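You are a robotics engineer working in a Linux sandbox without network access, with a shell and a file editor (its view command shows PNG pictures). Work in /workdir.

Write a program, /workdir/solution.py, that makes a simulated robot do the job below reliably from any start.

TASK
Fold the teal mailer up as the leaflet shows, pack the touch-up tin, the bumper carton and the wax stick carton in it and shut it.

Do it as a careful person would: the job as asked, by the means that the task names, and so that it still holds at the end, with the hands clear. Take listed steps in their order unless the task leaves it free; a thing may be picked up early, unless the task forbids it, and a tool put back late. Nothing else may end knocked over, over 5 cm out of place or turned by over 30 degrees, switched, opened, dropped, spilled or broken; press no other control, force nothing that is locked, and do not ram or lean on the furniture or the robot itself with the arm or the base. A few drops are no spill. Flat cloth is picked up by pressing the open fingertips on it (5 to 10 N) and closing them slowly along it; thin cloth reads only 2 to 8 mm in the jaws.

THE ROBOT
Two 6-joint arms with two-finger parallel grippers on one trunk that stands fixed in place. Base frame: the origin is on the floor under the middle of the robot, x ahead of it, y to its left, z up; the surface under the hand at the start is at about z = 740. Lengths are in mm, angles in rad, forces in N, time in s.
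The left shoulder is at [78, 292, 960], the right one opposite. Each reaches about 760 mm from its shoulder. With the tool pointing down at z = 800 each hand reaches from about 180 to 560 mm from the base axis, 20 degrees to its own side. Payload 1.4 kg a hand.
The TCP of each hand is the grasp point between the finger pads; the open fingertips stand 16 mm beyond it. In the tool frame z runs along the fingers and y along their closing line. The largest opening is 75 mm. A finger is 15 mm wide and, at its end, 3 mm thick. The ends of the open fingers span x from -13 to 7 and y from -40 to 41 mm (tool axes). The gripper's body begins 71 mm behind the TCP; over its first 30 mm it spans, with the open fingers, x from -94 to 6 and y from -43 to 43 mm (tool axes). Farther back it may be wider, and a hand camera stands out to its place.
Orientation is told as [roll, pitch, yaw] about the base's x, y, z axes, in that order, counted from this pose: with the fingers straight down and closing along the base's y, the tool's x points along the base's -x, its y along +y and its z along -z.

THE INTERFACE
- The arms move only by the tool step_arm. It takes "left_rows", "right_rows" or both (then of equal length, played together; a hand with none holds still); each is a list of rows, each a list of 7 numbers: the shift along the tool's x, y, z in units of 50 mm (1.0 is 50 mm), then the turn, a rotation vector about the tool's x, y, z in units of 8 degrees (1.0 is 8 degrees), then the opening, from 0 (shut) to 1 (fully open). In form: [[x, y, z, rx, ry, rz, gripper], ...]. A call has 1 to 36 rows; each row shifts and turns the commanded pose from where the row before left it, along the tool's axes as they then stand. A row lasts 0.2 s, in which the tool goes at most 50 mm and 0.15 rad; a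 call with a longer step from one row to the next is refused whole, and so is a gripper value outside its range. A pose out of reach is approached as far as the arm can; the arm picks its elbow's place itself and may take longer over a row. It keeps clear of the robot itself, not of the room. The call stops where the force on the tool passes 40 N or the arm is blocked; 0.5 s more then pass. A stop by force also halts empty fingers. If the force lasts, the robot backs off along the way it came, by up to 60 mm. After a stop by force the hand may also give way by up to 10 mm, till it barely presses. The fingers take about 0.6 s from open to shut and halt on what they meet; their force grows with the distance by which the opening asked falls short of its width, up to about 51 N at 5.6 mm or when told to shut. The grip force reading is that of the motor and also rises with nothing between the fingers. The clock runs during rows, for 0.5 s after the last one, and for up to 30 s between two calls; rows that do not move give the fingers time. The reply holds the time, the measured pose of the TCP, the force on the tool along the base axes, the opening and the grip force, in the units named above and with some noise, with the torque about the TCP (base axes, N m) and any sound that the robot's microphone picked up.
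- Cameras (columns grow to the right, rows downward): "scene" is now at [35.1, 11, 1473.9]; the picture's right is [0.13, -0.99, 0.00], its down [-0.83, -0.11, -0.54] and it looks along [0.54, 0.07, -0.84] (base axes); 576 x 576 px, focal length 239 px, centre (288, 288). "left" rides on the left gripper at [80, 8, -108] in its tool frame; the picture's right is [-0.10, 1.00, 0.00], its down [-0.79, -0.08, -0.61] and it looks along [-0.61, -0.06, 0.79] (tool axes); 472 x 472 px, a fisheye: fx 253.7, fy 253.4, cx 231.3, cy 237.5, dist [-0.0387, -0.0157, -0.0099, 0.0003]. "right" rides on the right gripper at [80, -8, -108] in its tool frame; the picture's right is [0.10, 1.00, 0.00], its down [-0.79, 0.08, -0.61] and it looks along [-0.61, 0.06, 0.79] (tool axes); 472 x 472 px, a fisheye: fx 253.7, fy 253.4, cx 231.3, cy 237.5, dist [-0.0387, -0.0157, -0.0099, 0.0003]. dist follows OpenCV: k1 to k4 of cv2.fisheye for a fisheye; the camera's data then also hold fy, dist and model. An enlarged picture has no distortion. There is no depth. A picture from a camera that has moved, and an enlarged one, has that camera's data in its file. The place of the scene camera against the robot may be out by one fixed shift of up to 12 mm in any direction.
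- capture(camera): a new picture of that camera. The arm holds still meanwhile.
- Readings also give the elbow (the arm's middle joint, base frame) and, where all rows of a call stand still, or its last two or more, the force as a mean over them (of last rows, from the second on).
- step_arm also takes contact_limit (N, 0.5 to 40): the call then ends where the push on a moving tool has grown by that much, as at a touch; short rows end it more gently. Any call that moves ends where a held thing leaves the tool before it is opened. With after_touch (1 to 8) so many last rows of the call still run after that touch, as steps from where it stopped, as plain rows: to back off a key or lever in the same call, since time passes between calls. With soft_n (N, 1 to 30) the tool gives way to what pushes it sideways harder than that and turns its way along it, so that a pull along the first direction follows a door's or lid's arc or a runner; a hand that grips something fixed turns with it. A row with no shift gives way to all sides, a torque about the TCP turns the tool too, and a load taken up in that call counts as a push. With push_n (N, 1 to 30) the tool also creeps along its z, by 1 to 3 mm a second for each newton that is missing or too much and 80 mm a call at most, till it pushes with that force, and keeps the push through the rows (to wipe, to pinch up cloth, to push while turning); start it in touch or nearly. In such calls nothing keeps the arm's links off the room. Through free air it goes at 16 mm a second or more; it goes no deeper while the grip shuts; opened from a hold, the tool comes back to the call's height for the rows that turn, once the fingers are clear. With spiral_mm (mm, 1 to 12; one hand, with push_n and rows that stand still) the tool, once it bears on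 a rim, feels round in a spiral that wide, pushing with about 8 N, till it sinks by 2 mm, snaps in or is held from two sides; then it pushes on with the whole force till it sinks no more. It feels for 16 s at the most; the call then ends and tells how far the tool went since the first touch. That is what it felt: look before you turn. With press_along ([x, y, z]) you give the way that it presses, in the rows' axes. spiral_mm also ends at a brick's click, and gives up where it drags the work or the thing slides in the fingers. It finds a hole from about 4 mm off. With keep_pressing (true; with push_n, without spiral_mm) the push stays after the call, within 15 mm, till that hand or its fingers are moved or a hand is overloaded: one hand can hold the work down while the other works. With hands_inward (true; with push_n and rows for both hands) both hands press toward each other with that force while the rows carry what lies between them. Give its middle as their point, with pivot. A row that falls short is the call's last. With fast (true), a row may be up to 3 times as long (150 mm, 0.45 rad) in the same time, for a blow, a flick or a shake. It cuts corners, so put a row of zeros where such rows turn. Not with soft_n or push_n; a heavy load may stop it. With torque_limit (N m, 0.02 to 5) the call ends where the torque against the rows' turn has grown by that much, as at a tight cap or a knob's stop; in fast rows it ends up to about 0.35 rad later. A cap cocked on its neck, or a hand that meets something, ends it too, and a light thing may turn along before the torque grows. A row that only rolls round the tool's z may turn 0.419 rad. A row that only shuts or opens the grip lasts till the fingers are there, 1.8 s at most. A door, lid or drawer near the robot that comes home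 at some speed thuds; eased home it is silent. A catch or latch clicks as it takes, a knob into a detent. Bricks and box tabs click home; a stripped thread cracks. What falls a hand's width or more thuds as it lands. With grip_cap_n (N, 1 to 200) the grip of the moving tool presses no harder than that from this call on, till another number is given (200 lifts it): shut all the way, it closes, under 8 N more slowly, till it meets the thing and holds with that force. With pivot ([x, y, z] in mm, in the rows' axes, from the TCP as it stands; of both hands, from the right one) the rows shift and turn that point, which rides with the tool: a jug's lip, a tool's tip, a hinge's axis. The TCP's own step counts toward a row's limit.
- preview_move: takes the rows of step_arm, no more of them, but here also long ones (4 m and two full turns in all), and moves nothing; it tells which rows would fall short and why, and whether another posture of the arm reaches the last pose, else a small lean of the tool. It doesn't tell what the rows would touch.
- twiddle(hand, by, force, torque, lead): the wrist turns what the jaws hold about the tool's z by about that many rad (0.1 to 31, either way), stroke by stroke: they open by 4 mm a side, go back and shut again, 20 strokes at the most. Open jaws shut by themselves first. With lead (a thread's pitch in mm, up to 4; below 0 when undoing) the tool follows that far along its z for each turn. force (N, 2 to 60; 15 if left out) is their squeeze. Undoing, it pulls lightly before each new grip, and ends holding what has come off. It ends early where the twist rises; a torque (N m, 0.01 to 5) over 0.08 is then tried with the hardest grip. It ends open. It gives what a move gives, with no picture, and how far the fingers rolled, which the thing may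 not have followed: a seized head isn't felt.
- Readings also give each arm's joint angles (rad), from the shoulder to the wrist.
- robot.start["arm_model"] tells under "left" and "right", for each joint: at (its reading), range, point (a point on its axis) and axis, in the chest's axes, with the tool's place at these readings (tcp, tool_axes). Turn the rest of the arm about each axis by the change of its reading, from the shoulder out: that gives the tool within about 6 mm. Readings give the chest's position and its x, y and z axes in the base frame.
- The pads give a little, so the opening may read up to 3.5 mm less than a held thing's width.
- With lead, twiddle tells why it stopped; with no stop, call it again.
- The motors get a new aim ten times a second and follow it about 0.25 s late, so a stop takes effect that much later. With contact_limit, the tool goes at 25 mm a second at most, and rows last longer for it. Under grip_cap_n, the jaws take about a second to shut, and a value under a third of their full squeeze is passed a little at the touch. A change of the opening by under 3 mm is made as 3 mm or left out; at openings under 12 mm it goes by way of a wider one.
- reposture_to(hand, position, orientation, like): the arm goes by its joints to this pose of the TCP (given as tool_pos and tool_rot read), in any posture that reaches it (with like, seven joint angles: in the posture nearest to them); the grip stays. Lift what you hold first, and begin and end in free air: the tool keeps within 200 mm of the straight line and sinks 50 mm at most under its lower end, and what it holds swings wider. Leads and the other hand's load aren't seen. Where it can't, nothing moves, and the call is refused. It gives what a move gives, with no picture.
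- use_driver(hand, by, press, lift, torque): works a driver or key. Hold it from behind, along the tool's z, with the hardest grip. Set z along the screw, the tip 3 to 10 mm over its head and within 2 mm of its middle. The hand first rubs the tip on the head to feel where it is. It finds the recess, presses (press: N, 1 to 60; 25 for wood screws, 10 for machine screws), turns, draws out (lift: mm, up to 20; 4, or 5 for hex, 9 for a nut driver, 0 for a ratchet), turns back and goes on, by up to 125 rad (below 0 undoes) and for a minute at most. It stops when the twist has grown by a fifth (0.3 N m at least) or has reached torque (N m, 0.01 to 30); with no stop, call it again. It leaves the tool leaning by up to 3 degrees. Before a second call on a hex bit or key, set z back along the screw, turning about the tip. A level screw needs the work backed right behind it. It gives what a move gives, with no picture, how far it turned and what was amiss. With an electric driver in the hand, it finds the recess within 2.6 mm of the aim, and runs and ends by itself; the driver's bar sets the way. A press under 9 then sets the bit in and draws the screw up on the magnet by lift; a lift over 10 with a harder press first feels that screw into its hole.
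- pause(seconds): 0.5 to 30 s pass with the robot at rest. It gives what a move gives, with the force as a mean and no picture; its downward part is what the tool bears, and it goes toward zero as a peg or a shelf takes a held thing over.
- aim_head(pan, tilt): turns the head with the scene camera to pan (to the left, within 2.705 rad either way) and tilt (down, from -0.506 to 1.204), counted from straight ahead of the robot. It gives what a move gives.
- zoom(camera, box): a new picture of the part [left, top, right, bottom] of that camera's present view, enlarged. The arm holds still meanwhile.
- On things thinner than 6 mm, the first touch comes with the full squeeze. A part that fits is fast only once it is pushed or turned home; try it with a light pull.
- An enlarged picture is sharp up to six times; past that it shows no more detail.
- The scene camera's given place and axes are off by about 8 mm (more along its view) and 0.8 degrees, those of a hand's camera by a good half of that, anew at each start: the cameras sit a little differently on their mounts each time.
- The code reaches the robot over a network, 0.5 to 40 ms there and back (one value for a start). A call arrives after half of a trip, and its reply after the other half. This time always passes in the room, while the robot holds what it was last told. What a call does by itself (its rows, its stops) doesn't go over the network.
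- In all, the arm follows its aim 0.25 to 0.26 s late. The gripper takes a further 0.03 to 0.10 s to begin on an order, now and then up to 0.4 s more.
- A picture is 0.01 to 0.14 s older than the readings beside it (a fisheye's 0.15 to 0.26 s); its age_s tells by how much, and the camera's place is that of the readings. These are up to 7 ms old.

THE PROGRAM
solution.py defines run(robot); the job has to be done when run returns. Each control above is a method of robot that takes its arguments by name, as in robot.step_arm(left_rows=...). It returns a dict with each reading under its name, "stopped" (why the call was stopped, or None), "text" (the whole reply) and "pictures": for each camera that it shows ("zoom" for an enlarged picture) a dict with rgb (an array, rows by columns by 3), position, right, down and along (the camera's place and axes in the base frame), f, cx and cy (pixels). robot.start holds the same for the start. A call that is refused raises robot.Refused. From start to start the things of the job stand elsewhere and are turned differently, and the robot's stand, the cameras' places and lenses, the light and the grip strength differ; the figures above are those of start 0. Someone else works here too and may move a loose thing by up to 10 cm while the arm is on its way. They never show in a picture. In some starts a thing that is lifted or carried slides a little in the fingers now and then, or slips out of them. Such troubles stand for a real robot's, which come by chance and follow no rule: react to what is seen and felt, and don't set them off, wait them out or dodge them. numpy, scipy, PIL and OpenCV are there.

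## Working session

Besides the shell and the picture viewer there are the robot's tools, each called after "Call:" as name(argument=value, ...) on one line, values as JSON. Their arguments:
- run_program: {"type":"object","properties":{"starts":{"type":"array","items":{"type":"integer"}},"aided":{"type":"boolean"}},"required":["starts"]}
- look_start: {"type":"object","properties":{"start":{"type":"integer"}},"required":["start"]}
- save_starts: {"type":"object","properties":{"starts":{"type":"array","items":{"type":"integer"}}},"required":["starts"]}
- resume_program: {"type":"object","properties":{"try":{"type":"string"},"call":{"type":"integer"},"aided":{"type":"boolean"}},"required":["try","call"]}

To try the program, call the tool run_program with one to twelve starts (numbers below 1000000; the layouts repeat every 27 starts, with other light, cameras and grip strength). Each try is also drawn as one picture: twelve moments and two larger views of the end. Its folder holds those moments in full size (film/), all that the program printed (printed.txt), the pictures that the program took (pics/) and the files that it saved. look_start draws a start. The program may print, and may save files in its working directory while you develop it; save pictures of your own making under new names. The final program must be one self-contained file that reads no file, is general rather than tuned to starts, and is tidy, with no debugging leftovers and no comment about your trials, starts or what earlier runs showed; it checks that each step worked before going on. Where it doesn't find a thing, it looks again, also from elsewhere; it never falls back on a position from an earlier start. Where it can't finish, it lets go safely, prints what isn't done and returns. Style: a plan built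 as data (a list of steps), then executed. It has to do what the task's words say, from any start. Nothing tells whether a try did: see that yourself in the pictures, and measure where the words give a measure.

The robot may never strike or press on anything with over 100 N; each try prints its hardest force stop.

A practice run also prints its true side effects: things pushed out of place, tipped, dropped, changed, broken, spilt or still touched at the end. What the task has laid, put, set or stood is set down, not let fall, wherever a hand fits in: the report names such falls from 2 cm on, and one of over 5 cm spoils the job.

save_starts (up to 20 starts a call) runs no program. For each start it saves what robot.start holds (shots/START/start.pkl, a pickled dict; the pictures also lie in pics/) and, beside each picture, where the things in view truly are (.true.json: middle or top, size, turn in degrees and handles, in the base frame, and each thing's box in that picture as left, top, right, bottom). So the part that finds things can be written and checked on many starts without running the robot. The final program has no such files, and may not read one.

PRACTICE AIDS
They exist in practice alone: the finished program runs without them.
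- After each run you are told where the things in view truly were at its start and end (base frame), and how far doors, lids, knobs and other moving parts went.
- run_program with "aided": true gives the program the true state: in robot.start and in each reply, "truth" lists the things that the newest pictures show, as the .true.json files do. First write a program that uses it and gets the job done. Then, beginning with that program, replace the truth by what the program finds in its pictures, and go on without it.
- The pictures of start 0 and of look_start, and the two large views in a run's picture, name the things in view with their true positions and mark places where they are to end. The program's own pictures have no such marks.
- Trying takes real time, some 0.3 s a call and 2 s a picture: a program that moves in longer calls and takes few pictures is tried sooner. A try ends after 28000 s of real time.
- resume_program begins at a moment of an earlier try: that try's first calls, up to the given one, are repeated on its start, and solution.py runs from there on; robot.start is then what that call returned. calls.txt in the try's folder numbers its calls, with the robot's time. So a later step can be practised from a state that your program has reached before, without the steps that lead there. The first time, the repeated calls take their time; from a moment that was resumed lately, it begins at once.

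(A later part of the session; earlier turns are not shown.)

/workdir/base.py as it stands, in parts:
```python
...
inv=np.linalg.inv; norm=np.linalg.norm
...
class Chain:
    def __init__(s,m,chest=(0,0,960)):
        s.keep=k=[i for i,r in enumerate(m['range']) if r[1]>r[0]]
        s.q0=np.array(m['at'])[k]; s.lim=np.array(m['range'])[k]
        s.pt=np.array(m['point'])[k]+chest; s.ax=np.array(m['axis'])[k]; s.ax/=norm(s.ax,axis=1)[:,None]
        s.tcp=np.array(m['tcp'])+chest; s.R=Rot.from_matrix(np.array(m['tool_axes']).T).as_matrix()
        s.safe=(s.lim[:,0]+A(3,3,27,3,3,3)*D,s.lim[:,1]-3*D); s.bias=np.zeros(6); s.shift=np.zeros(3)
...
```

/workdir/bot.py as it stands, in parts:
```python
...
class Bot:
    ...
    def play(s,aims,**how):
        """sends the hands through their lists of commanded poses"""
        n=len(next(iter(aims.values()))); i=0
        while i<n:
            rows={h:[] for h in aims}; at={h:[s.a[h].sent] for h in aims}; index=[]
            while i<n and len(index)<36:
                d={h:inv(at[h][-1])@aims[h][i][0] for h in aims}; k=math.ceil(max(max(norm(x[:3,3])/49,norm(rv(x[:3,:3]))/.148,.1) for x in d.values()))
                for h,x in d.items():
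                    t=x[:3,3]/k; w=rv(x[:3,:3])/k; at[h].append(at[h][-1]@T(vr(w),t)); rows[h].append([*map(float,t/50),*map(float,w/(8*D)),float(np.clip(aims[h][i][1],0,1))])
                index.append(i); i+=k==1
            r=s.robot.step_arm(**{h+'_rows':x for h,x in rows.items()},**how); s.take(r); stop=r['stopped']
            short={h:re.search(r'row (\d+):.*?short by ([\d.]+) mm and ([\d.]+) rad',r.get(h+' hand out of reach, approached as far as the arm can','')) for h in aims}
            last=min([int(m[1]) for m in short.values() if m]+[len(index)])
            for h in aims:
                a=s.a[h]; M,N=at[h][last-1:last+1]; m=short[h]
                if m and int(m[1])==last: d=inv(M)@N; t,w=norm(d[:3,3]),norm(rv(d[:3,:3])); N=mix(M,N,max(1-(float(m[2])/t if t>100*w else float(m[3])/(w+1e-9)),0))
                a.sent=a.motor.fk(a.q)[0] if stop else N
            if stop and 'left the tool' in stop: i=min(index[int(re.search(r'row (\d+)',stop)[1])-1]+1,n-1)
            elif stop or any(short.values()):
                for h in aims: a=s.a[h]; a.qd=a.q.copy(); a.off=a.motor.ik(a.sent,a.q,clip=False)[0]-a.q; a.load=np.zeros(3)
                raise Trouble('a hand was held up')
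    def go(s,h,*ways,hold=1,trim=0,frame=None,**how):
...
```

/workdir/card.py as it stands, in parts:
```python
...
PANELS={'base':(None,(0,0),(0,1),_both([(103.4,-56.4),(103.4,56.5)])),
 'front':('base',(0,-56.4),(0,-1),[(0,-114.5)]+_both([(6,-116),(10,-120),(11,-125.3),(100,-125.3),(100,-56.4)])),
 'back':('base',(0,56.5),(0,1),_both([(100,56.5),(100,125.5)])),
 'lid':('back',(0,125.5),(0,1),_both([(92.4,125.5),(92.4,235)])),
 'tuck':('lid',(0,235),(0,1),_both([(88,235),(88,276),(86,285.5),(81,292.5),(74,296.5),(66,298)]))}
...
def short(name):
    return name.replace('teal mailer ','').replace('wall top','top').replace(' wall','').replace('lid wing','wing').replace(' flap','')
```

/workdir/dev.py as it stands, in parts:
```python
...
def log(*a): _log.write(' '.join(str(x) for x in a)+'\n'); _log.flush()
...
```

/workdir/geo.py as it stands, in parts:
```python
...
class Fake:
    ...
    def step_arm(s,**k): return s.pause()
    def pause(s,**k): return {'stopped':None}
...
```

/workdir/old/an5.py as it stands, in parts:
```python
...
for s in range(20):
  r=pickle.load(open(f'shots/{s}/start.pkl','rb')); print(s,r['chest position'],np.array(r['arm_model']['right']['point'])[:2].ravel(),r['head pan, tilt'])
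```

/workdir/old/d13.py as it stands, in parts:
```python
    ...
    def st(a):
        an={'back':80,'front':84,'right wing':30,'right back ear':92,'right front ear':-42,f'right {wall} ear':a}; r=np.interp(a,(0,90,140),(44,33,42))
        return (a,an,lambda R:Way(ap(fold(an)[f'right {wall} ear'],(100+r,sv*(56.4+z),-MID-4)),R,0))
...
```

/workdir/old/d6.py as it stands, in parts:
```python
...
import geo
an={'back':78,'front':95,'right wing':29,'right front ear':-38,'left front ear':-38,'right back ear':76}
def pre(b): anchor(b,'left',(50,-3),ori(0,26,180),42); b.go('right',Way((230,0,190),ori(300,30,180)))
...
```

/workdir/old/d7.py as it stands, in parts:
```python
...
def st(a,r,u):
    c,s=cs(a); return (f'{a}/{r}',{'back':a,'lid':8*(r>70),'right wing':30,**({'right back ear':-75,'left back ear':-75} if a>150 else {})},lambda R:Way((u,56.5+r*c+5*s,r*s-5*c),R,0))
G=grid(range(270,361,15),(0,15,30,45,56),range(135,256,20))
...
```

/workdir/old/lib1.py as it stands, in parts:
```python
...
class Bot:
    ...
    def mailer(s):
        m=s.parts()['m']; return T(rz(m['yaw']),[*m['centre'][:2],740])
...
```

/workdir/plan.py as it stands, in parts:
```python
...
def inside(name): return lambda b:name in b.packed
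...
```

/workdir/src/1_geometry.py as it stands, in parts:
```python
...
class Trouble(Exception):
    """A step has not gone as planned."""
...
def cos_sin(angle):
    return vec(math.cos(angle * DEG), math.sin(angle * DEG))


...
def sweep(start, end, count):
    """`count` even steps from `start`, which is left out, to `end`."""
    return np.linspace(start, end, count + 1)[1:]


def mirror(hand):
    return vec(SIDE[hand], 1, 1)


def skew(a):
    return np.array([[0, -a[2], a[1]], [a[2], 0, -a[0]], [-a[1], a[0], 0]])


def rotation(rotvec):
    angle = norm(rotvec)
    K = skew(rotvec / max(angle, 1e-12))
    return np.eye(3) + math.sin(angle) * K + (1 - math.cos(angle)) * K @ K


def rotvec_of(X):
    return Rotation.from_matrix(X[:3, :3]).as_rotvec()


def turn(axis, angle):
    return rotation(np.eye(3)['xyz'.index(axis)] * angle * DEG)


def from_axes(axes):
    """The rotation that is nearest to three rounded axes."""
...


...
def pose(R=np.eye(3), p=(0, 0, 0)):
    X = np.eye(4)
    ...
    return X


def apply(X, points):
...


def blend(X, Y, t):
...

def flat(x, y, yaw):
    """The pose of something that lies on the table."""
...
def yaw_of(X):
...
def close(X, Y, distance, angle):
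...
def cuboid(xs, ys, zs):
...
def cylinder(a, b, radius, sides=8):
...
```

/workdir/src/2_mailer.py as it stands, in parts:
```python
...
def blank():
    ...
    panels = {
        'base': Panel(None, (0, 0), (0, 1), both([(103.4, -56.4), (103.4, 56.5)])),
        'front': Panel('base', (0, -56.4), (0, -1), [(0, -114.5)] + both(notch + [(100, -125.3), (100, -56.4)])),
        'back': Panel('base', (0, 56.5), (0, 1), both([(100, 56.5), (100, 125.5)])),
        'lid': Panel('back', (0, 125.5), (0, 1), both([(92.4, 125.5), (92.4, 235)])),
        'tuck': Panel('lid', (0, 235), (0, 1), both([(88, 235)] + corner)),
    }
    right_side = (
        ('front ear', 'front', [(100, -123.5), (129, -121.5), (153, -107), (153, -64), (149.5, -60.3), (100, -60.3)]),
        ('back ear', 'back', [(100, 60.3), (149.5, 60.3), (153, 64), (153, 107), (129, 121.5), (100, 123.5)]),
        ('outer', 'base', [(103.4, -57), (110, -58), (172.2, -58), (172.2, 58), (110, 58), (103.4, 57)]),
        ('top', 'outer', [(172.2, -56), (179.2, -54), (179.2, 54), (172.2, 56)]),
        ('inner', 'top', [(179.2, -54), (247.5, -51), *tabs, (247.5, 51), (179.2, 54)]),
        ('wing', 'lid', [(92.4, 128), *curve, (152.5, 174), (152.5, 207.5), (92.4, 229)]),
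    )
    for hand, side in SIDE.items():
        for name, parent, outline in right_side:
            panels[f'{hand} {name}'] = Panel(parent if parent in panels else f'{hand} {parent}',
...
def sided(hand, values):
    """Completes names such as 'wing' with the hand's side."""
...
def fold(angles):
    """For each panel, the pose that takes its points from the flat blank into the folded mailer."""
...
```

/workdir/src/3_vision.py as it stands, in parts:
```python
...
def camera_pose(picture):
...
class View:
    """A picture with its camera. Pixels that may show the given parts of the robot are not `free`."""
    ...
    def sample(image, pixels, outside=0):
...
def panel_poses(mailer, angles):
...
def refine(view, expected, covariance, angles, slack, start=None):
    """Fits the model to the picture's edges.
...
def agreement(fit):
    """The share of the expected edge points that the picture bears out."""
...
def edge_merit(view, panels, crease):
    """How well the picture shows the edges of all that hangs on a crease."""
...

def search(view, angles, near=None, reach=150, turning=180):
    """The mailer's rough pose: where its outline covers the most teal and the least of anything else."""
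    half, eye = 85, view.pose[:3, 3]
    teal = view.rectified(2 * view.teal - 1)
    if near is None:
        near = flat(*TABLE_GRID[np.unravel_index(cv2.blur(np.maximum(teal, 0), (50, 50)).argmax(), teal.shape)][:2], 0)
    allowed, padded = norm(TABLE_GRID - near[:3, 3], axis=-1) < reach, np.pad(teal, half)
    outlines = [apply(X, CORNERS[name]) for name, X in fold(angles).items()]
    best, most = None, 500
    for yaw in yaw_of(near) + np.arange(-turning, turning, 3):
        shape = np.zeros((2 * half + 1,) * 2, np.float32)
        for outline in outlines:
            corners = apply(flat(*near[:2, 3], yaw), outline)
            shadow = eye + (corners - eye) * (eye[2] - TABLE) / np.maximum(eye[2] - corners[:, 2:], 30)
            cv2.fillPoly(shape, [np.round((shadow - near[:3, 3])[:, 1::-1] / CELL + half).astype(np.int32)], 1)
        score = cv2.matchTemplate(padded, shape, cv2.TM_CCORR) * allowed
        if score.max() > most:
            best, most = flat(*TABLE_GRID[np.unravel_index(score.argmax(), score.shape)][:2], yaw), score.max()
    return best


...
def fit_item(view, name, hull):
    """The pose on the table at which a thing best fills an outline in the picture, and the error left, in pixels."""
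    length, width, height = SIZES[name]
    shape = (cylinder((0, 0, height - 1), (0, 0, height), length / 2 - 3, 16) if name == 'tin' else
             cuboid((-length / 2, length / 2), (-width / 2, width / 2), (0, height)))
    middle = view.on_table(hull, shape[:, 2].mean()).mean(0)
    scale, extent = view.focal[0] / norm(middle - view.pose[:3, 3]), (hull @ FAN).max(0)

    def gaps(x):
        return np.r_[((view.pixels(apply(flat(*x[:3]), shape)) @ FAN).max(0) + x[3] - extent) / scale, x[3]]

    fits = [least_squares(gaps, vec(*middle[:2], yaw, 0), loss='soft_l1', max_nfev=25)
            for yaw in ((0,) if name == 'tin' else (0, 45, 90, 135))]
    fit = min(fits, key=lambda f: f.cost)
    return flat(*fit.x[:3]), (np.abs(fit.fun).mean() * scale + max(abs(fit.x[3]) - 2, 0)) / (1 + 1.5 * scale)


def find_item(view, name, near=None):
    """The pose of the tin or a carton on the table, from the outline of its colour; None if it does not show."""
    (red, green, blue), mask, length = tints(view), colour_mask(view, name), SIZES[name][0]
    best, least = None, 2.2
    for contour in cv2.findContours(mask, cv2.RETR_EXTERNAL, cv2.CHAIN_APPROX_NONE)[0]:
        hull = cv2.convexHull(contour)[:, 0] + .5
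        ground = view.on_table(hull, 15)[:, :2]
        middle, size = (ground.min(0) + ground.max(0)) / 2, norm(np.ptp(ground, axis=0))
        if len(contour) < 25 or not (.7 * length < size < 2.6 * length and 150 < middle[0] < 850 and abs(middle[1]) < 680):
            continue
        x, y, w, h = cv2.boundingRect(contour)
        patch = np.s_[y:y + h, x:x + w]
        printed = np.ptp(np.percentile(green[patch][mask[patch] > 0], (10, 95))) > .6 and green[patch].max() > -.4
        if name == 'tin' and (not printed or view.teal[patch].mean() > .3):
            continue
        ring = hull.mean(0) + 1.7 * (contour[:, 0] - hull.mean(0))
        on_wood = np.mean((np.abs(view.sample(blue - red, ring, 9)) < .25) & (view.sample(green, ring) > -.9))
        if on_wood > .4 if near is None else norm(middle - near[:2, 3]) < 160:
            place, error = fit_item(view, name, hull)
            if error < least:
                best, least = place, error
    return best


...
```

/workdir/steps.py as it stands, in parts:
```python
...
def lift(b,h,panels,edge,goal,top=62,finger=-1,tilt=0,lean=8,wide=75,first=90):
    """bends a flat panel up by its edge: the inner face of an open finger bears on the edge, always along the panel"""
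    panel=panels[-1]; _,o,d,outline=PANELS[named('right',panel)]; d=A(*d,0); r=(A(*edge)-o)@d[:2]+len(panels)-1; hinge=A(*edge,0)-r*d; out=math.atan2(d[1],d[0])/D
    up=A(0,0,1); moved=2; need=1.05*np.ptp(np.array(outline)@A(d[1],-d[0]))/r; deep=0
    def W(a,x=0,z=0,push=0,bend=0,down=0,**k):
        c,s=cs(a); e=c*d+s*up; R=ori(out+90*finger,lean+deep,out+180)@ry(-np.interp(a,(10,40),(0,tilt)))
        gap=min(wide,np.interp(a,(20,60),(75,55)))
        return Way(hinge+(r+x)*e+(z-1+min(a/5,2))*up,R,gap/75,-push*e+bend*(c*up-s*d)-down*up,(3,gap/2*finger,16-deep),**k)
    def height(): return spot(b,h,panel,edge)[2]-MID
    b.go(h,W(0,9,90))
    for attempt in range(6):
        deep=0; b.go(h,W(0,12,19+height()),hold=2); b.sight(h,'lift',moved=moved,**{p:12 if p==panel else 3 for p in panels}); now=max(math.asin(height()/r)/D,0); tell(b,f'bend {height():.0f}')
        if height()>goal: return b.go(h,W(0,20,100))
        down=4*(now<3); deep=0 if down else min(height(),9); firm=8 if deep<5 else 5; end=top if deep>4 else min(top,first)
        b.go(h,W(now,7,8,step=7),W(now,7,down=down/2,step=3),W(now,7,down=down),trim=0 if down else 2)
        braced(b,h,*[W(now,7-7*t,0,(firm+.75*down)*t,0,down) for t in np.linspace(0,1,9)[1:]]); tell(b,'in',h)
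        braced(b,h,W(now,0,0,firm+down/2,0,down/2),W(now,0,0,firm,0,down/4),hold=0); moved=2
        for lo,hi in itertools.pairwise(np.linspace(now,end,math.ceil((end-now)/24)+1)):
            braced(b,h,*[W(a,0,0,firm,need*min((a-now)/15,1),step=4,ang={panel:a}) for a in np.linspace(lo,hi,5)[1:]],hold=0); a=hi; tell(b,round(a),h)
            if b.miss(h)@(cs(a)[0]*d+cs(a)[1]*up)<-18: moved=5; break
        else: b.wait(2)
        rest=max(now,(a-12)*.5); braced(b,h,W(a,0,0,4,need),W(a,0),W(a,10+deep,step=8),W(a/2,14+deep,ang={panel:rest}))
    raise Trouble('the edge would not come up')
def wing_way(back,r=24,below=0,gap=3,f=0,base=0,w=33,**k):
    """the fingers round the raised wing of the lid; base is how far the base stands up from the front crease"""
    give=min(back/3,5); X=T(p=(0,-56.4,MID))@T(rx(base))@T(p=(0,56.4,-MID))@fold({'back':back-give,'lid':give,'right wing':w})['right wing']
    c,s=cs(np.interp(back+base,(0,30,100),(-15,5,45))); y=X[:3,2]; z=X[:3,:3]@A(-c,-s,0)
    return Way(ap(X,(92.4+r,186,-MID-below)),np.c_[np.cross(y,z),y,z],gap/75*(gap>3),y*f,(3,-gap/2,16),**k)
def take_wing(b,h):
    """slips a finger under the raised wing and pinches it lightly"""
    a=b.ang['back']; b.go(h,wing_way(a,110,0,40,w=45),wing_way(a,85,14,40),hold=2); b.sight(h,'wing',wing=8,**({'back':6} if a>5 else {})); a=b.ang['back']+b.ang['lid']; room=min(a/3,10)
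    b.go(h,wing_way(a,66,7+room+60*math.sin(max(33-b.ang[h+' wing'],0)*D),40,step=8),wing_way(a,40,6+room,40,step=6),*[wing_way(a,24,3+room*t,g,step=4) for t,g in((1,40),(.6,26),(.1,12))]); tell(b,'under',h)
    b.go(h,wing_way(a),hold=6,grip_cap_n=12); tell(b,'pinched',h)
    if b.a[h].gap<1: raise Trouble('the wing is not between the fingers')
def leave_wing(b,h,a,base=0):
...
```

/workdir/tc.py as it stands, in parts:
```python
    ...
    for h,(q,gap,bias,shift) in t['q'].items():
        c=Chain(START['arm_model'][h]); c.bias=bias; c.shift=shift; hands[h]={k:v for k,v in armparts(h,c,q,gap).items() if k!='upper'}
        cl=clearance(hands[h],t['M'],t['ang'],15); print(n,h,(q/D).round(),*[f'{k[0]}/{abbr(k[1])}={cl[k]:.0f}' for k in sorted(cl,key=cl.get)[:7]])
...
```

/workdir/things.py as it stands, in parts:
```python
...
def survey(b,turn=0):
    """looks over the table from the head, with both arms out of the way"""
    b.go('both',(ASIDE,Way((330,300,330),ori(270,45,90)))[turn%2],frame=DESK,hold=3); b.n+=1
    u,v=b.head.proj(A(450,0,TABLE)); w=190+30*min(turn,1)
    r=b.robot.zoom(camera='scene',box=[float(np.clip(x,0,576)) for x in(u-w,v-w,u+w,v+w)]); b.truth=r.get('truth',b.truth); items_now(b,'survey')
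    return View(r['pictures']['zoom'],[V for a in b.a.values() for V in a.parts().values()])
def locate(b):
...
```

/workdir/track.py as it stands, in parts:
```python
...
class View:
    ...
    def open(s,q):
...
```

```bash
cd /workdir/src && sed -i 's/best, least = None, 2.2/best, least = None, 2/; s/and the error left, in pixels\./and the misfit that is left./' 3_vision.py && cat > 4_robot.py <<'E'
# ---- The arms ----

TIP = vec(2, 0, 16)  # the end of the shut fingers, in the tool's frame
OPEN = 75
FINGERTIP = vec(5.3, 39, 14.6)  # the corner of an open finger that the hand's camera sees, and its outlines in pixels
FINGERTIP_OUTLINES = {-1: [(-19, 27), (-2.2, 1.3), (0, 0), (2.4, 1.5), (6.7, 17), (7.2, 40)],
                      1: [(0, 40), (-2.9, 8), (-2.3, 1.5), (0, 0), (2.3, 1.3), (22, 28.5)]}


class Chain:
    """The kinematics of an arm, with errors of its joints' readings (`bias`) and of its place (`shift`)."""

    def __init__(self, model, chest):
        self.joints = [i for i, (low, high) in enumerate(model['range']) if high > low]
        self.zero, self.limits, points, axes = (np.array(model[key])[self.joints]
                                                for key in ('at', 'range', 'point', 'axis'))
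        self.points, self.axes = points + chest, axes / norm(axes, axis=1)[:, None]
        self.tool = pose(from_axes(model['tool_axes']), np.add(model['tcp'], chest))
        self.comfortable = self.limits[:, 0] + vec(3, 3, 27, 3, 3, 3) * DEG, self.limits[:, 1] - 3 * DEG
        self.bias, self.shift = np.zeros(6), np.zeros(3)

    def forward(self, q):
        """The tool's pose, its Jacobian and a point on each joint's axis."""
        X, axes, points = pose(p=self.shift), [], []
        for axis, point, angle in zip(self.axes, self.points, q + self.bias - self.zero):
            axes.append(X[:3, :3] @ axis)
            points.append(apply(X, point))
            R = rotation(axis * angle)
            X = X @ pose(R, point - R @ point)
        X, axes, points = X @ self.tool, np.array(axes), np.array(points)
        return X, np.vstack([np.cross(axes, X[:3, 3] - points).T, axes.T]), points

    def inverse(self, goal, q, tip=(0, 0, 0), limited=True):
        """Joint angles for a pose and the error left. Out of reach, the point `tip` keeps its place and the tool leans."""
        low, high = self.comfortable if limited else (q - 9, q + 9)
        q, weights = np.clip(q, low, high), vec(1, 1, 1, 40, 40, 40)
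        for _ in range(60):
            X, J, _ = self.forward(q)
            error = np.r_[apply(goal, tip) - apply(X, tip), rotvec_of(goal @ inv(X))]
            J = np.vstack([J[:3] - skew(X[:3, :3] @ tip) @ J[3:], J[3:]]) * weights[:, None]
            for _ in range(4):
                step = np.linalg.solve(J.T @ J + np.eye(6), J.T @ (weights * error))
                stuck = (q <= low) & (step < 0) | (q >= high) & (step > 0)
                if not stuck.any():
                    break
                J[:, stuck] = 0
            q = np.clip(q + step * min(1, .3 / (np.abs(step).max() + 1e-12)), low, high)
            if np.abs(step).max() < 1e-4:
                break
        return q, norm(np.r_[error[:3], error[3:] / DEG])


def hand_parts(hand, gap):
    """The gripper as convex bodies in the tool's frame."""
    side = -SIDE[hand]
    sections = [cuboid(xs, (gap / 2, gap / 2 + thickness), (z,)) for xs, thickness, z in
                (((-2, 5), 3, 16), ((-32, 6), 10, -28), ((-62, 6), 24, -57), ((-82, 6), 24, -57), ((-82, 6), 24, -71))]
    fingers = [np.vstack(sections[k:k + 2]) * (1, sign, 1) for sign in (1, -1) for k in (0, 1, 3)]
    body = [cuboid((-88, 5), (-43, 43), (-68, -88)), cylinder((-43.5, 0, -88), (-43.5, 0, -190), 29)]
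    camera = [cylinder((-20, 0, -132), (85, 8 * side, -118), 6, 4),
              cuboid((-12, 12), (-12, 12), (-24, 0)) @ turn('y', -37.7).T + (80, 8 * side, -108)]
    return fingers + body, camera + [cuboid((-94, -65), (-13, 13), (-85, -112))]


class Way:
    """A waypoint of the right hand; the left hand takes its mirror image.

    The tool's point `tip` goes to `at`, by `step` in a row at most. There the tool has the orientation `R` and the
    opening `gap` (None: as before) and exerts `force`, and the card's `creases` should have the given angles.
    """

    def __init__(self, at, R, gap=None, force=(0, 0, 0), tip=TIP, creases=None, step=25):
        self.at, self.R, self.gap, self.force, self.tip = vec(*at), R, gap, vec(*force), vec(*tip)
        self.creases, self.step = creases or {}, step

    def moved(self, shift, step=25):
        return Way(self.at + shift, self.R, self.gap, tip=self.tip, step=step)

    def of(self, hand):
        """The pose of the tip, the tip in the tool's frame and the force, for this hand."""
        across, tool = mirror(hand), vec(1, SIDE[hand], 1)
        return pose(across[:, None] * self.R * tool, self.at * across), self.tip * tool, self.force * across


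class Arm:
    """One arm. Its soft joints are sent ahead of their goal by what friction, weight and the wanted force take."""

    STIFFNESS = vec(80, 80, 80, 12, 10, 10) * 1000  # N mm per rad

    def __init__(self, hand, start):
        self.hand, side = hand, -SIDE[hand]
        self.motors, self.chain = (Chain(start['arm_model'][hand], start['chest position']) for _ in range(2))
        self.mount = pose(from_axes([(-.097 * side, .995, 0), (-.787, -.077 * side, -.612), (-.609, -.06 * side, .791)]),
                          (80, 8 * side, -108))
        self.calibrated = False
        self.read(start)
        self.home = self.goal = self.q
        self.sent, self.opening, self.tip = self.now, self.gap, TIP
        self.lead, self.load = np.zeros(6), np.zeros(3)

    @property
    def now(self):
        return self.chain.forward(self.q)[0]

    @property
    def wanted(self):
        return self.chain.forward(self.goal)[0]

    def read(self, reply):
        R = Rotation.from_euler('xyz', reply[f'{self.hand}_tool_rot']).as_matrix() @ DOWNWARD
        rough = np.array(reply[f'{self.hand}_joint angles'])[self.motors.joints]
        self.q = self.motors.inverse(pose(R, reply[f'{self.hand}_tool_pos']), rough, limited=False)[0]
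        self.gap = reply[f'{self.hand}_finger_gap']

    def lag(self):
        """How far each joint trails its command when it turns down and when it turns up."""
        X, J, points = self.chain.forward(self.goal)
        torque = np.zeros(6)
        for centre, mass, n in ((apply(X, (-35, 0, -110)), 1, 6), (points[3], .6, 3), (points[2], .9, 2)):
            torque[:n] += mass * 9.81e-3 * np.sum(np.cross(centre - points, (0, 0, -1)) * J[3:].T, 1)[:n]
        friction = vec(8.2, 6.7, 9.4, 13.6, 14.7, 14.3) + vec(0, 2.6, 2.3, 7.7, 15.8, 0) * np.abs(torque)
        sag = vec(0, .6, .3, 3.5, 11.4, 0) * torque
        return (-friction - sag) / 1000, (friction - sag) / 1000

    def command(self):
        """The pose and the opening to send for the present goal."""
        X, J, _ = self.chain.forward(self.goal)
        torque = J.T @ np.r_[self.load, np.cross(X[:3, :3] @ self.tip, self.load)]
        q = np.clip(self.goal + self.lead + torque / self.STIFFNESS, *(self.chain.limits + (.01, -.01)).T)
        return self.motors.forward(q)[0], self.opening

    def follow(self, X):
        """Takes a pose as the new goal and gives its command."""
        before, self.goal = self.goal, self.chain.inverse(X, self.goal, self.tip)[0]
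        (low, high), lead = self.lag(), self.lead + 8 * (self.goal - before)
        self.lead = np.where(self.goal > before, np.minimum(lead, high), np.maximum(lead, low))
        return self.command()

    def trim(self):
        """Gives a command that makes up for what the joints still miss of their goal."""
        error, (low, high) = self.goal - self.q, self.lag()
        lead = np.select([error > .0012, error < -.0012],
                         [np.maximum(self.lead + error, high), np.minimum(self.lead + error, low)], self.lead)
        self.lead = np.clip(lead, 2 * low, 2 * high)
        return self.command()

    def halt(self):
        """Takes the place where the arm has stopped as its goal."""
        self.goal, self.load = self.q, np.zeros(3)
        self.lead = self.motors.inverse(self.sent, self.q, limited=False)[0] - self.q

    def parts(self, q=None, gap=None):
        """The arm as convex bodies: those that its own camera sees, and the others, with the upper arm last."""
        X, J, points = self.chain.forward(self.q if q is None else q)
        seen, unseen = ([apply(X, part) for part in parts] for parts in hand_parts(self.hand, self.gap if gap is None else gap))
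        wrist, pitch_axis, yaw_axis = apply(X, (-43.5, 0, -185)), J[3:, 3], J[3:, 4]
        out = yaw_axis * np.sign((wrist - points[3]) @ yaw_axis)
        return seen, unseen + [cylinder(wrist + 32 * out, wrist + 92 * out, 36) + 6 * X[:3, 2],
                               cylinder(wrist - 45 * out, wrist + 45 * out, 25),
                               cylinder(points[3] - 33 * pitch_axis, points[3] + 33 * pitch_axis, 33),
                               cylinder(points[2], points[3], 30), cylinder(points[1], points[2], 35)]

    def parts_at(self, way, frame):
        """The corners of the forearm and hand at a waypoint; None if that is out of reach or too near the stand."""
        X, tip, _ = way.of(self.hand)
        q, error = self.chain.inverse(frame @ X @ pose(p=-tip), self.home, tip)
        corners = np.vstack(sum(self.parts(q, OPEN), [])[:-1])
        return corners if error < 1 and not ((corners[:, 0] < 197) & (corners[:, 2] < 920)).any() else None

    def calibrate(self, picture):
        """Corrects the camera's place on the hand by where it shows the open fingertips."""
        view, side = View(picture, self.mount), -SIDE[self.hand]
        shade = np.log(cv2.GaussianBlur(view.rgb[..., 1].astype(np.float32), (0, 0), .6) + 10)
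        tips, pixels, clearness = np.array([FINGERTIP * (1, sign, 1) for sign in (-1, 1)]), [], []
        for sign, pixel in zip((-1, 1), view.pixels(tips)):
            points, normals = [], []
            for a, b in itertools.pairwise(np.array(FINGERTIP_OUTLINES[sign * side]) * (side, 1)):
                count = int(min(norm(b - a) / 2 + 3, 10))
                points += [a + (b - a) * (i + .5) / count for i in range(count)]
                normals += [(b - a)[::-1] * (side, -side) / norm(b - a)] * count
            for span, step in ((20, 1), (1, .1)):
                trials = pixel + np.array(list(itertools.product(np.arange(-span, span + .01, step), repeat=2)))
                edge = trials[:, None] + points
                score = np.clip(view.sample(shade, edge + normals) - view.sample(shade, edge - normals), -.2, .9).mean(1)
                pixel = trials[score.argmax()]
            pixels.append(pixel)
            clearness.append(score.max())
        fit = least_squares(lambda shift: (view.pixels(tips - shift) - pixels).ravel(), np.zeros(3))
        if min(clearness) > .25 and np.abs(fit.fun).max() < 1.5:
            self.mount, self.calibrated = pose(p=fit.x) @ self.mount, True


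# ---- The robot and what it knows ----

class Bot:
    """Moves and looks. A Kalman filter holds the errors of the mailer's place (3) and of each arm (6 joints, 3 shifts)."""

    def __init__(self, robot):
        self.robot = robot
        self.arms = {hand: Arm(hand, robot.start) for hand in HANDS}
        for hand, arm in self.arms.items():
            arm.calibrate(robot.start['pictures'][hand])
        self.head_error = np.eye(4)
        self.errors = np.zeros(21)
        self.covariance = np.diag(np.r_[1, 1, .01, np.tile(np.r_[vec(.7, 1, 1, 3, 3, 4) * DEG, 6, 4, 3], 2)] ** 2)
        self.mailer, self.angles = None, dict.fromkeys(CREASES, 0.)
        self.site = None  # where the mailer is to lie
        self.near_limit = self.far_limit = None  # the table is known to be free between these distances
        self.items, self.packed, self.latched = {}, set(), set()
        self.hold = self.carried = None
        self.clicks = 0

    def where(self, hand):
        """The hand's tip in the mailer's frame, in the right hand's terms."""
        arm = self.arms[hand]
        return apply(inv(self.mailer) @ arm.now, arm.tip) * mirror(hand)

    def miss(self, hand, frame=None):
        """How far the hand's tip is from its goal, in the right hand's terms."""
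        arm, frame = self.arms[hand], self.mailer if frame is None else frame
        return (apply(arm.now, arm.tip) - apply(arm.wanted, arm.tip)) @ frame[:3, :3] * mirror(hand)

    def angle(self, hand, crease):
        return self.angles[crease if crease in PANELS else f'{hand} {crease}']

    def shape(self, hand, panel, **creases):
        """The pose of a panel in the right hand's terms, with some creases at other angles than now."""
        name, = sided(hand, {panel: None})
        flip = pose(np.diag(mirror(hand)))
        return flip @ fold({**self.angles, **sided(hand, creases)})[name] @ flip

    def take(self, reply):
        self.clicks += str(reply.get('heard')).count('click')
        for arm in self.arms.values():
            arm.read(reply)

    def wait(self, seconds):
        self.take(self.robot.pause(seconds=seconds))

    def go(self, hand, *ways, **how):
        """Moves one hand, or 'both' alike, through waypoints."""
        self.move({h: ways for h in HANDS if hand in (h, 'both')}, **how)

    def move(self, paths, frame=None, settle=1, trim=0, **options):
        """Moves the hands through their waypoints in step, rests for `settle` rows and trims up to `trim` times."""
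        frame, commands = self.mailer if frame is None else frame, {hand: [] for hand in paths}
        for ways in zip(*paths.values()):
            legs, rows = [], 1
            for hand, way in zip(paths, ways):
                arm = self.arms[hand]
                X, arm.tip, force = way.of(hand)
                start, end = arm.wanted @ pose(p=arm.tip), frame @ X
                rows = max(rows, math.ceil(norm(end[:3, 3] - start[:3, 3]) / way.step - .01),
                           math.ceil(norm(rotvec_of(inv(start) @ end)) / DEG / 6 - .01))
                legs.append((arm, start, end, arm.opening if way.gap is None else way.gap, frame[:3, :3] @ force))
                self.angles.update(sided(hand, way.creases))
            for arm, start, end, gap, force in legs:
                for t, opening, load in zip(sweep(0, 1, rows), sweep(arm.opening, gap, rows), sweep(arm.load, force, rows)):
                    arm.opening, arm.load = opening, load
                    commands[arm.hand].append(arm.follow(blend(start, end, t) @ pose(p=-arm.tip)))
        self.send({hand: rows + rows[-1:] * settle for hand, rows in commands.items()}, **options)
        for _ in range(trim):
            if astray := [hand for hand in paths if norm(self.miss(hand, frame)) > 1]:
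                self.send({hand: [self.arms[hand].trim()] * 2 for hand in astray})

    def send(self, commands, **options):
        """Plays equally long lists of commanded poses and openings, as rows that the robot accepts."""
        done, count = 0, len(next(iter(commands.values())))
        while done < count:
            rows, sent, numbers = {h: [] for h in commands}, {h: [self.arms[h].sent] for h in commands}, []
            while done < count and len(numbers) < 36:
                moves = {hand: inv(sent[hand][-1]) @ commands[hand][done][0] for hand in commands}
                parts = math.ceil(max(max(norm(X[:3, 3]) / 49, norm(rotvec_of(X)) / .148, .1) for X in moves.values()))
                for hand, X in moves.items():
                    shift, twist = X[:3, 3] / parts, rotvec_of(X) / parts
                    sent[hand].append(sent[hand][-1] @ pose(rotation(twist), shift))
                    rows[hand].append(np.r_[shift / 50, twist / (8 * DEG), np.clip(commands[hand][done][1] / OPEN, 0, 1)].tolist())
                numbers.append(done)
                done += parts == 1
            reply = self.robot.step_arm(**{f'{hand}_rows': x for hand, x in rows.items()}, **options)
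            self.take(reply)
            stop, fell_short = reply['stopped'] or '', self.note_sent(reply, sent)
            if 'left the tool' in stop:  # card that springs from the fingers ends a call too
                done = min(numbers[int(re.search(r'row (\d+)', stop)[1]) - 1] + 1, count - 1)
            elif stop or fell_short:
                for hand in commands:
                    self.arms[hand].halt()
                raise Trouble('a hand was held up')

    def note_sent(self, reply, sent):
        """Keeps track of the pose that each arm was last told; true if a row fell short."""
        reports = {hand: re.search(r'row (\d+):.*?short by ([\d.]+) mm and ([\d.]+) rad',
                                   reply.get(f'{hand} hand out of reach, approached as far as the arm can', ''))
                   for hand in sent}
        last = min(int(report[1]) if report else len(sent[hand]) - 1 for hand, report in reports.items())
        for hand, report in reports.items():
            arm, (before, after) = self.arms[hand], sent[hand][last - 1:last + 1]
            if report and int(report[1]) == last:
                shift, twist = norm(after[:3, 3] - before[:3, 3]), norm(rotvec_of(inv(before) @ after)) + 1e-9
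                missing = float(report[2]) / shift if shift > 100 * twist else float(report[3]) / twist
                after = blend(before, after, max(1 - missing, 0))
            arm.sent = arm.motors.forward(arm.q)[0] if reply['stopped'] else after
        return any(reports.values())

    def view(self, hand):
        """A new picture from a hand's camera."""
        arm, picture = self.arms[hand], self.robot.capture(camera=hand)['pictures'][hand]
        if not arm.calibrated and arm.gap > OPEN - 1:
            arm.calibrate(picture)
        return View(picture, arm.now @ arm.mount, sum(self.arms[OTHER[hand]].parts(), []), arm.parts()[0])

    def head_view(self, centre, half_width):
        """A new enlarged picture from the head, of so many pixels to either side of a point."""
        whole = self.robot.capture(camera='scene')['pictures']['scene']
        u, v = View(whole, self.head_error @ camera_pose(whole)).pixels(centre)
        box = np.clip([u - half_width, v - half_width, u + half_width, v + half_width], 0, len(whole['rgb']))
        picture = self.robot.zoom(camera='scene', box=box.tolist())['pictures']['zoom']
        parts = [part for arm in self.arms.values() for part in sum(arm.parts(), [])]
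        return View(picture, self.head_error @ camera_pose(picture), parts)

    def align_head(self, view):
        """Corrects the head camera's pose by where it shows the mailer."""
        fit = refine(view, inv(view.pose) @ self.mailer, np.diag(np.repeat([12, DEG], 3) ** 2), self.angles, self.slack())
        if agreement(fit) > .45:
            corrected = self.mailer @ inv(fit.pose)
            self.head_error, view.pose = corrected @ inv(view.pose) @ self.head_error, corrected

    def slack(self):
        return {name: .5 if abs(angle) < 1 else 3 for name, angle in self.angles.items()}

    def doubt(self, distance, angle):
        self.covariance[:3, :3] += np.diag(vec(distance, distance, angle * DEG) ** 2)

    def place(self, mailer):
        """Takes a rough pose for the mailer and forgets the last one."""
        self.mailer, self.covariance[:3], self.covariance[:, :3] = mailer, 0, 0
        self.doubt(15, 2)

    def look(self, hand, loose=(), moved=1.5):
        """Looks at the mailer with a hand's camera, and searches round it if it is not as expected."""
        if not self.observe(hand, self.view(hand), loose, moved, enough=.6):
            view, expected = self.view(hand), self.mailer
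            found = search(view, self.angles, expected, 130, 30)
            if not self.observe(hand, view, loose, 2 * moved, start=found) or not close(self.mailer, expected, 25, 8):
                raise Trouble('the mailer is not as expected')

    def observe(self, hand, view, loose=(), moved=1.5, start=None, enough=.45):
        """Corrects the mailer's place, its creases and the arm's errors by a picture; false if they do not fit it.

        `loose` tells by how many degrees some creases may be off, and `moved` how far the mailer may have slid.
        """
        arm, slack = self.arms[hand], {**self.slack(), **sided(hand, dict(loose))}
        own = slice(3, 12) if hand == 'left' else slice(12, 21)
        self.doubt(moved, moved / 3)
        tool, J, _ = arm.chain.forward(arm.q)
        back = view.pose[:3, :3].T

        def twist_about(point):
            return np.block([[back, -back @ skew(view.pose[:3, 3] - point)], [0 * back, back]])

        H = np.zeros((6, 21))
        H[:, :3] = twist_about(self.mailer[:3, 3])[:, [0, 1, 5]]
        H[:, own] = -twist_about(tool[:3, 3]) @ np.c_[J, np.eye(6, 3)]
        backlash = twist_about(apply(tool, TIP)) * np.repeat([1.3, .4 * DEG], 3)
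        spread = H @ self.covariance @ H.T + backlash @ backlash.T
        fit = best_fit(view, self.mailer, spread, self.angles, slack, start)
        if agreement(fit) < enough:
            return False
        gain = self.covariance @ H.T @ inv(spread)
        change = gain @ fit.twist
        self.covariance -= gain @ (spread - fit.covariance) @ gain.T
        self.errors += change
        self.mailer = flat(*(self.mailer[:2, 3] + change[:2]), yaw_of(self.mailer) + change[2] / DEG)
        for each, part in zip(self.arms.values(), change[3:].reshape(2, 9)):
            each.chain.bias, each.chain.shift = each.chain.bias + part[:6], each.chain.shift + part[6:]
        # Whatever the filter leaves unexplained is taken up by the shift, so that the tip is right where it is now.
        arm.chain.shift = self.errors[own][6:].copy()
        arm.chain.shift += apply(self.mailer @ inv(arm.mount @ fit.pose), arm.tip) - apply(arm.now, arm.tip)
        self.angles.update({name: fit.angles[name] for name in CREASES
                            if slack[name] > 1 and fit.spread[name] < .7 * slack[name]})
        return True


E
python3 - <<'E'
s=open('3_vision.py').read()
s=s.replace('''def search(view, angles''','''def best_fit(view, mailer, covariance, angles, slack, other_place=None):
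    """The best of the fits that begin as expected, at another place, and with other angles of the loose creases."""
    expected, start = inv(view.pose) @ mailer, None
    fit = refine(view, expected, covariance, angles, slack)
    if other_place is not None:
        other = refine(view, expected, covariance, angles, slack, inv(view.pose) @ other_place)
        if other.matched.total() > fit.matched.total():
            fit, start = other, inv(view.pose) @ other_place
    for name in CREASES:
        if slack[name] > 3 and fit.matched[name] < .7 * fit.seen[name] + 4:
            low, high = angles[name] - 4 * slack[name], angles[name] + 4 * slack[name]
            trials = np.arange(max(low, -3 if angles[name] >= 0 else -70), min(high, 178), 2.5)
            likeliest = max(trials, key=lambda x: edge_merit(view, panel_poses(fit.pose, {**fit.angles, name: x}), name))
            other = refine(view, expected, covariance, {**angles, name: likeliest}, slack, start)
            if other.matched.total() > fit.matched.total() + 3:
                fit, angles = other, {**angles, name: likeliest}
    return fit


def search(view, angles''')
open('3_vision.py','w').write(s)
E
cat > 5_folding.py <<'E'
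# ---- Holding the mailer ----

READY = Way((230, -30, 190), aim(300, 30, 180))
ASIDE = Way((430, 210, 210), aim(270, 10, 60))  # over the desk, out of the head camera's way


class Anchor:
    """A hand that presses the mailer onto the table. Spreading its fingers props the walls up from inside."""

    def __init__(self, hand, at, R, gap, force=22, approach=90, spread=None):
        self.hand, self.at, self.R, self.gap = hand, at, R, gap
        self.force, self.approach, self.spread = force, approach, spread

    def over(self, height, back=0, **more):
        return Way(vec(*self.at, height) - back * self.R[:, 2], self.R, **more)

    def pressing(self, share=1, against=(0, 0, 0)):
        return self.over(2, force=(.4 * against[0], -.4 * against[1], -self.force * share))

    def take(self, bot):
        bot.go(self.hand, self.over(0, self.approach, gap=self.gap), settle=2)
        bot.look(self.hand)
        bot.go(self.hand, self.over(0, 25), settle=2)
        bot.observe(self.hand, bot.view(self.hand), moved=1)
        bot.go(self.hand, self.over(3, 6, step=8), settle=0)
        if self.spread:
            bot.go(self.hand, self.over(8, gap=self.spread, step=2), settle=2, trim=1)
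            bot.angles.update({wall: min(bot.angles[wall], 85) for wall in ('front', 'back')})
        bot.go(self.hand, self.over(2, step=3), *[self.pressing(t * t) for t in sweep(.2, 1, 8)])

    def release(self, bot):
        bot.go(self.hand, *[self.pressing(t * t) for t in np.linspace(.8, .2, 5)], self.over(6),
               self.over(10, gap=self.gap, step=2), self.over(0, self.approach))


def tuck_way(bot, gap, back=0, down=0, step=25, **creases):
    """The fingers round the tuck flap."""
    X = fold({**bot.angles, **creases})['tuck']
    y, z = X[:3, 2], -X[:3, :3] @ (*cos_sin(50), 0)
    return Way(apply(X, (50, 247, 0)) - back * z, np.c_[np.cross(y, z), y, z], gap, (0, 0, -down),
               creases=creases, step=step)


class LidHold:
    """A hand that takes the upright tuck flap between its fingers and bears down on it."""

    def __init__(self, hand):
        self.hand = hand

    def take(self, bot):
        bot.go(self.hand, Way((150, -70, 170), aim(325, 28, 150), 50), settle=2)
        bot.look(self.hand, {'lid': 3, 'tuck': 3}, moved=3)
        bot.go(self.hand, tuck_way(bot, 50, 120), tuck_way(bot, 50), tuck_way(bot, 14), trim=1)
        bot.go(self.hand, tuck_way(bot, 0), settle=4)
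        if bot.arms[self.hand].gap < .5:
            raise Trouble('the tuck flap is not between the fingers')
        bot.go(self.hand, tuck_way(bot, 0, down=3), tuck_way(bot, 0, down=6))

    def release(self, bot):
        bot.go(self.hand, tuck_way(bot, 0), tuck_way(bot, 20), tuck_way(bot, 40), tuck_way(bot, 40, 110))


def braced(bot, hand, *ways, **how):
    """Moves a hand while the one that holds the mailer down pushes back against it."""
    bot.move({hand: ways, bot.hold.hand: [bot.hold.pressing(against=way.force) for way in ways]}, **how)


def firmly(bot, hand, ways, extra=(0, 0, 0)):
    """Goes through waypoints one by one, leaning harder on whatever holds the hand back; gives that extra force."""
    for way in ways:
        way.force = way.force + extra
        braced(bot, hand, way, settle=0)
        extra = np.clip(extra - .15 * bot.miss(hand), -5, 5)
    return extra


# ---- Raising the walls ----

EDGES = {'wing': (152.5, 186, 0), 'inner': (247.5, -5, 0)}


def edge_height(bot, hand, panel):
    return apply(bot.shape(hand, panel), EDGES[panel])[2] - HALF_CARD


def lift_edge(bot, hand, panel, goal, top, tilt=0):
    """Bends a flat wing or inner wall up to the angle `top`, until its edge rests `goal` over the table.

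    The inner face of an open finger bears on the edge and keeps pushing along the panel while it swings up.
    """
    edge, loose = vec(*EDGES[panel]), {panel: 12}
    radius = edge[0] - (92.4 if panel == 'wing' else 177.2)
    bending = 1.05 * np.ptp(CORNERS[f'right {panel}'][:, 1]) / radius  # the force at which the crease gives
    moved = 2

    def way(angle, beyond=0, above=0, push=0, bend=0, down=0, deep=0, **more):
        c, s = cos_sin(angle)
        along, across = vec(c, 0, s), vec(-s, 0, c)
        at = edge + (-radius, 0, above - 1 + min(angle / 5, 2)) + (radius + beyond) * along
        R = aim(270, 8 + deep, 180) @ turn('y', -np.interp(angle, (10, 40), (0, tilt)))
        gap = np.interp(angle, (20, 60), (OPEN, 55))
        return Way(at, R, gap, bend * across - push * along - (0, 0, down), (3, -gap / 2, 16 - deep), **more)

    bot.go(hand, way(0, 9, 90))
    for _ in range(6):
        bot.go(hand, way(0, 12, 19 + edge_height(bot, hand, panel)), settle=2)
        bot.look(hand, loose if panel == 'wing' else {**loose, 'outer': 3, 'top': 3}, moved)
        height, moved = edge_height(bot, hand, panel), 2
        if height > goal:
            bot.go(hand, way(0, 20, 100))
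            return
        now = max(math.asin(height / radius) / DEG, 0)
        down, deep = (4, 0) if now < 3 else (0, min(height, 9))
        push = 8 if deep < 5 else 5
        bot.go(hand, way(now, 7, 8, deep=deep, step=7), way(now, 7, down=down / 2, deep=deep, step=3),
               way(now, 7, down=down, deep=deep), trim=0 if down else 2)
        braced(bot, hand, *[way(now, 7 - 7 * t, 0, (push + .75 * down) * t, 0, down, deep) for t in sweep(0, 1, 8)])
        braced(bot, hand, way(now, 0, 0, push + down / 2, 0, down / 2, deep), way(now, 0, 0, push, 0, down / 4, deep),
               settle=0)
        for low, high in itertools.pairwise(np.linspace(now, top, math.ceil((top - now) / 24) + 1)):
            braced(bot, hand, *[way(a, 0, 0, push, bending * min((a - now) / 15, 1), 0, deep, step=4, creases={panel: a})
                                for a in sweep(low, high, 4)], settle=0)
            if bot.miss(hand)[::2] @ cos_sin(high) < -18:  # the finger has slipped over the edge
                moved = 5
                break
        else:
            bot.wait(2)
        braced(bot, hand, way(high, 0, 0, 4, bending, deep=deep), way(high, deep=deep),
               way(high, 10 + deep, deep=deep, step=8),
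               way(high / 2, 14 + deep, deep=deep, creases={panel: max(now, (high - 12) / 2)}))
    raise Trouble('the edge would not come up')


def wing_way(back, out=24, below=0, gap=0, force=0, base=0, wing=33, **more):
    """The fingers round the lid's raised wing; `base` is how far the base stands up from the front crease."""
    give, crease = min(back / 3, 5), vec(0, -56.4, HALF_CARD)
    X = pose(turn('x', base), crease) @ pose(p=-crease)
    X = X @ fold({'back': back - give, 'lid': give, 'right wing': wing})['right wing']
    y, z = X[:3, 2], -X[:3, :3] @ (*cos_sin(np.interp(back + base, (0, 30, 100), (-15, 5, 45))), 0)
    return Way(apply(X, (92.4 + out, 186, -HALF_CARD - below)), np.c_[np.cross(y, z), y, z], gap, y * force,
               (3, -max(gap, 3) / 2, 16), **more)


def take_wing(bot, hand):
    """Slips a finger under the raised wing and pinches it lightly."""
    back = bot.angles['back']
    bot.go(hand, wing_way(back, 110, 0, 40, wing=45), wing_way(back, 85, 14, 40), settle=2)
    bot.look(hand, {'wing': 8, 'back': 6} if back > 5 else {'wing': 8})
    back = bot.angles['back'] + bot.angles['lid']
    room, droop = min(back / 3, 10), 60 * math.sin(max(33 - bot.angle(hand, 'wing'), 0) * DEG)
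    bot.go(hand, wing_way(back, 66, 7 + room + droop, 40, step=8), wing_way(back, 40, 6 + room, 40, step=6),
           *[wing_way(back, 24, 3 + room * t, gap, step=4) for t, gap in ((1, 40), (.6, 26), (.1, 12))])
    bot.go(hand, wing_way(back), settle=6, grip_cap_n=12)
    if bot.arms[hand].gap < 1:
        raise Trouble('the wing is not between the fingers')


def leave_wing(bot, hand, back, base=0):
    bot.go(hand, wing_way(back, 24, 6, 20, base=base), wing_way(back, 24, 12, 36, base=base), settle=2, grip_cap_n=200)
    bot.go(hand, wing_way(back, 100, 14, 40, base=base, creases={'wing': 32}), settle=2)


def raise_back(bot, hand, top=104):
    """Swings the lid and the back wall up by a wing of the lid."""
    take_wing(bot, hand)
    bot.go(hand, *[wing_way(a, force=2, step=10, creases={'back': a, 'wing': 33})
                   for a in sweep(bot.angles['back'], top, 15)])
    bot.wait(3)
    bot.go(hand, *[wing_way(a, creases={'back': a}) for a in sweep(top, .47 * top, 5)])
    leave_wing(bot, hand, .47 * top)
    bot.look(hand, {'back': 10, 'lid': 6, 'wing': 8})


def raise_front(bot, hand, top=60):
    """Swings the rest of the blank up round the front wall, which is held flat; laid down again, that stands up."""
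    take_wing(bot, hand)
    back, rest = bot.angles['back'], .4 * top
    for low, high in ((0, 25), (25, top)):
        bot.go(hand, *[wing_way(back - min(a / 3, 6), force=1.5, base=a, step=10) for a in sweep(low, high, 6)])
    bot.wait(4)
    bot.go(hand, *[wing_way(back + 4, base=a) for a in sweep(top, rest, 3)])
    leave_wing(bot, hand, back + 4, rest)
    bot.hold.release(bot)
    bot.hold, bot.angles['front'] = None, rest
    bot.look(OTHER[hand], {'front': 10, 'back': 6}, moved=6)


def back_way(angle, clear=0, u=78, **more):
    """A shut finger behind the lid, when the back wall has this angle."""
    radius, (c, s), off = np.interp(angle, (0, 40, 120, 150), (128, 120, 120, 105)), cos_sin(angle), clear + 5
    yaw = np.interp(angle, (0, 15, 50, 90, 150), (-22, -18, -5, 5, 0))
    return Way((u, 56.5 + radius * c + off * s, max(5, radius * s - off * c)), turn('z', yaw) @ aim(270, 56, 180), 0, **more)


def press_wall(bot, hand, wall, u, R):
    """Presses a wall that lies folded over the base down hard, so that its crease sets at a right angle."""
    sign = 1 if wall == 'back' else -1

    def way(angle, force):
        c, s = cos_sin(angle)
        return Way((u, sign * (56.4 + 57 * c + 4.5 * s), 57 * s - 4.5 * c), R, 0, (0, -sign * min(.6 * force, 4), -force))

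    def reached():
        _, v, z = bot.where(hand)
        return math.atan2(z - HALF_CARD - 3, sign * v - 56.4) / DEG

    bot.go(hand, *map(way, np.linspace(141, 150, 12), np.linspace(3, 23, 12)), settle=10)
    for force in (25.5, 26.5, 28, 30):
        bot.go(hand, way(152, force), settle=12)
        if reached() > 165:
            break
    bot.wait(3)
    bot.angles.update({f'{h} {wall} ear': np.interp(reached(), (145, 154, 166), (0, -15, -41)) for h in HANDS})
    bot.go(hand, *[way(152, force * t) for t in (.8, .6, .4, .2)], way(145, 0))


def crease_back(bot, hand):
    """A shut finger bends the back wall over by the lid, then slides down onto the wall and presses it."""
    def way(angle, radius, u, R, force=0):
        c, s = cos_sin(angle)
        return Way((u, 56.5 + radius * c + 5 * s, radius * s - 5 * c), R, 0, (0, -s * force, c * force),
                   creases={'back': angle}, step=12)

    over = ((114, 115, 78, aim(295, 45, 195)), (131, 100, 62, aim(305, 30, 215)),
            (139, 80, 48, aim(310, 18, 208)), (142, 60, 40, aim(310, 14, 205)))
    bot.go(hand, back_way(bot.angles['back'], 15, 200), back_way(bot.angles['back'], 15, 170), settle=2)
    bot.look(hand, {'back': 8})
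    now = bot.angles['back']
    bot.go(hand, back_way(now, 15))
    bot.go(hand, *[back_way(a, creases={'back': a}) for a in sweep(now, 100, 5)])
    for angle, radius, u, R in over:
        bot.go(hand, way(angle, radius, u, R, 2 * (radius > 90)), settle=0)
    press_wall(bot, hand, 'back', u, R)
    bot.go(hand, *[way(angle - 5, *rest) for angle, *rest in over[::-1]], back_way(100, creases={'back': 96}),
           back_way(84), back_way(84, 0, 180), settle=2)
    bot.look(hand, {'back': 10, 'lid': 6, 'left back ear': 12, 'right back ear': 12})


def push_wing(bot, hand, out, goal):
    """Pushes on a wing of the lid from in front, `out` from its crease, until the creases have the angles `goal`."""
    def way(share, clear=0, aside=0, **more):
        creases = {name: now[name] + (angle - now[name]) * share for name, angle in goal.items()}
        at = apply(bot.shape(hand, 'wing', **creases), (92.4 + out, 186, HALF_CARD + 4 + clear))
        return Way(at + (aside, 0, 0), aim(350, 48, 112), 0, creases=creases, **more)

    now = {name: bot.angle(hand, name) for name in goal}
    bot.go(hand, way(0, 25, 70), way(0, 22), settle=2)
    bot.look(hand, {'back': 4, 'lid': 3, 'wing': 6})
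    now = {name: bot.angle(hand, name) for name in goal}
    bot.go(hand, way(0, 4), *[way(t, step=8) for t in sweep(0, 1, 4)], settle=5)
    bot.go(hand, way(.5, step=10), way(0, 15), settle=2)
    bot.angles.update(sided(hand, way(.7).creases))
    bot.look(hand, {'back': 8, 'lid': 5, 'wing': 12})

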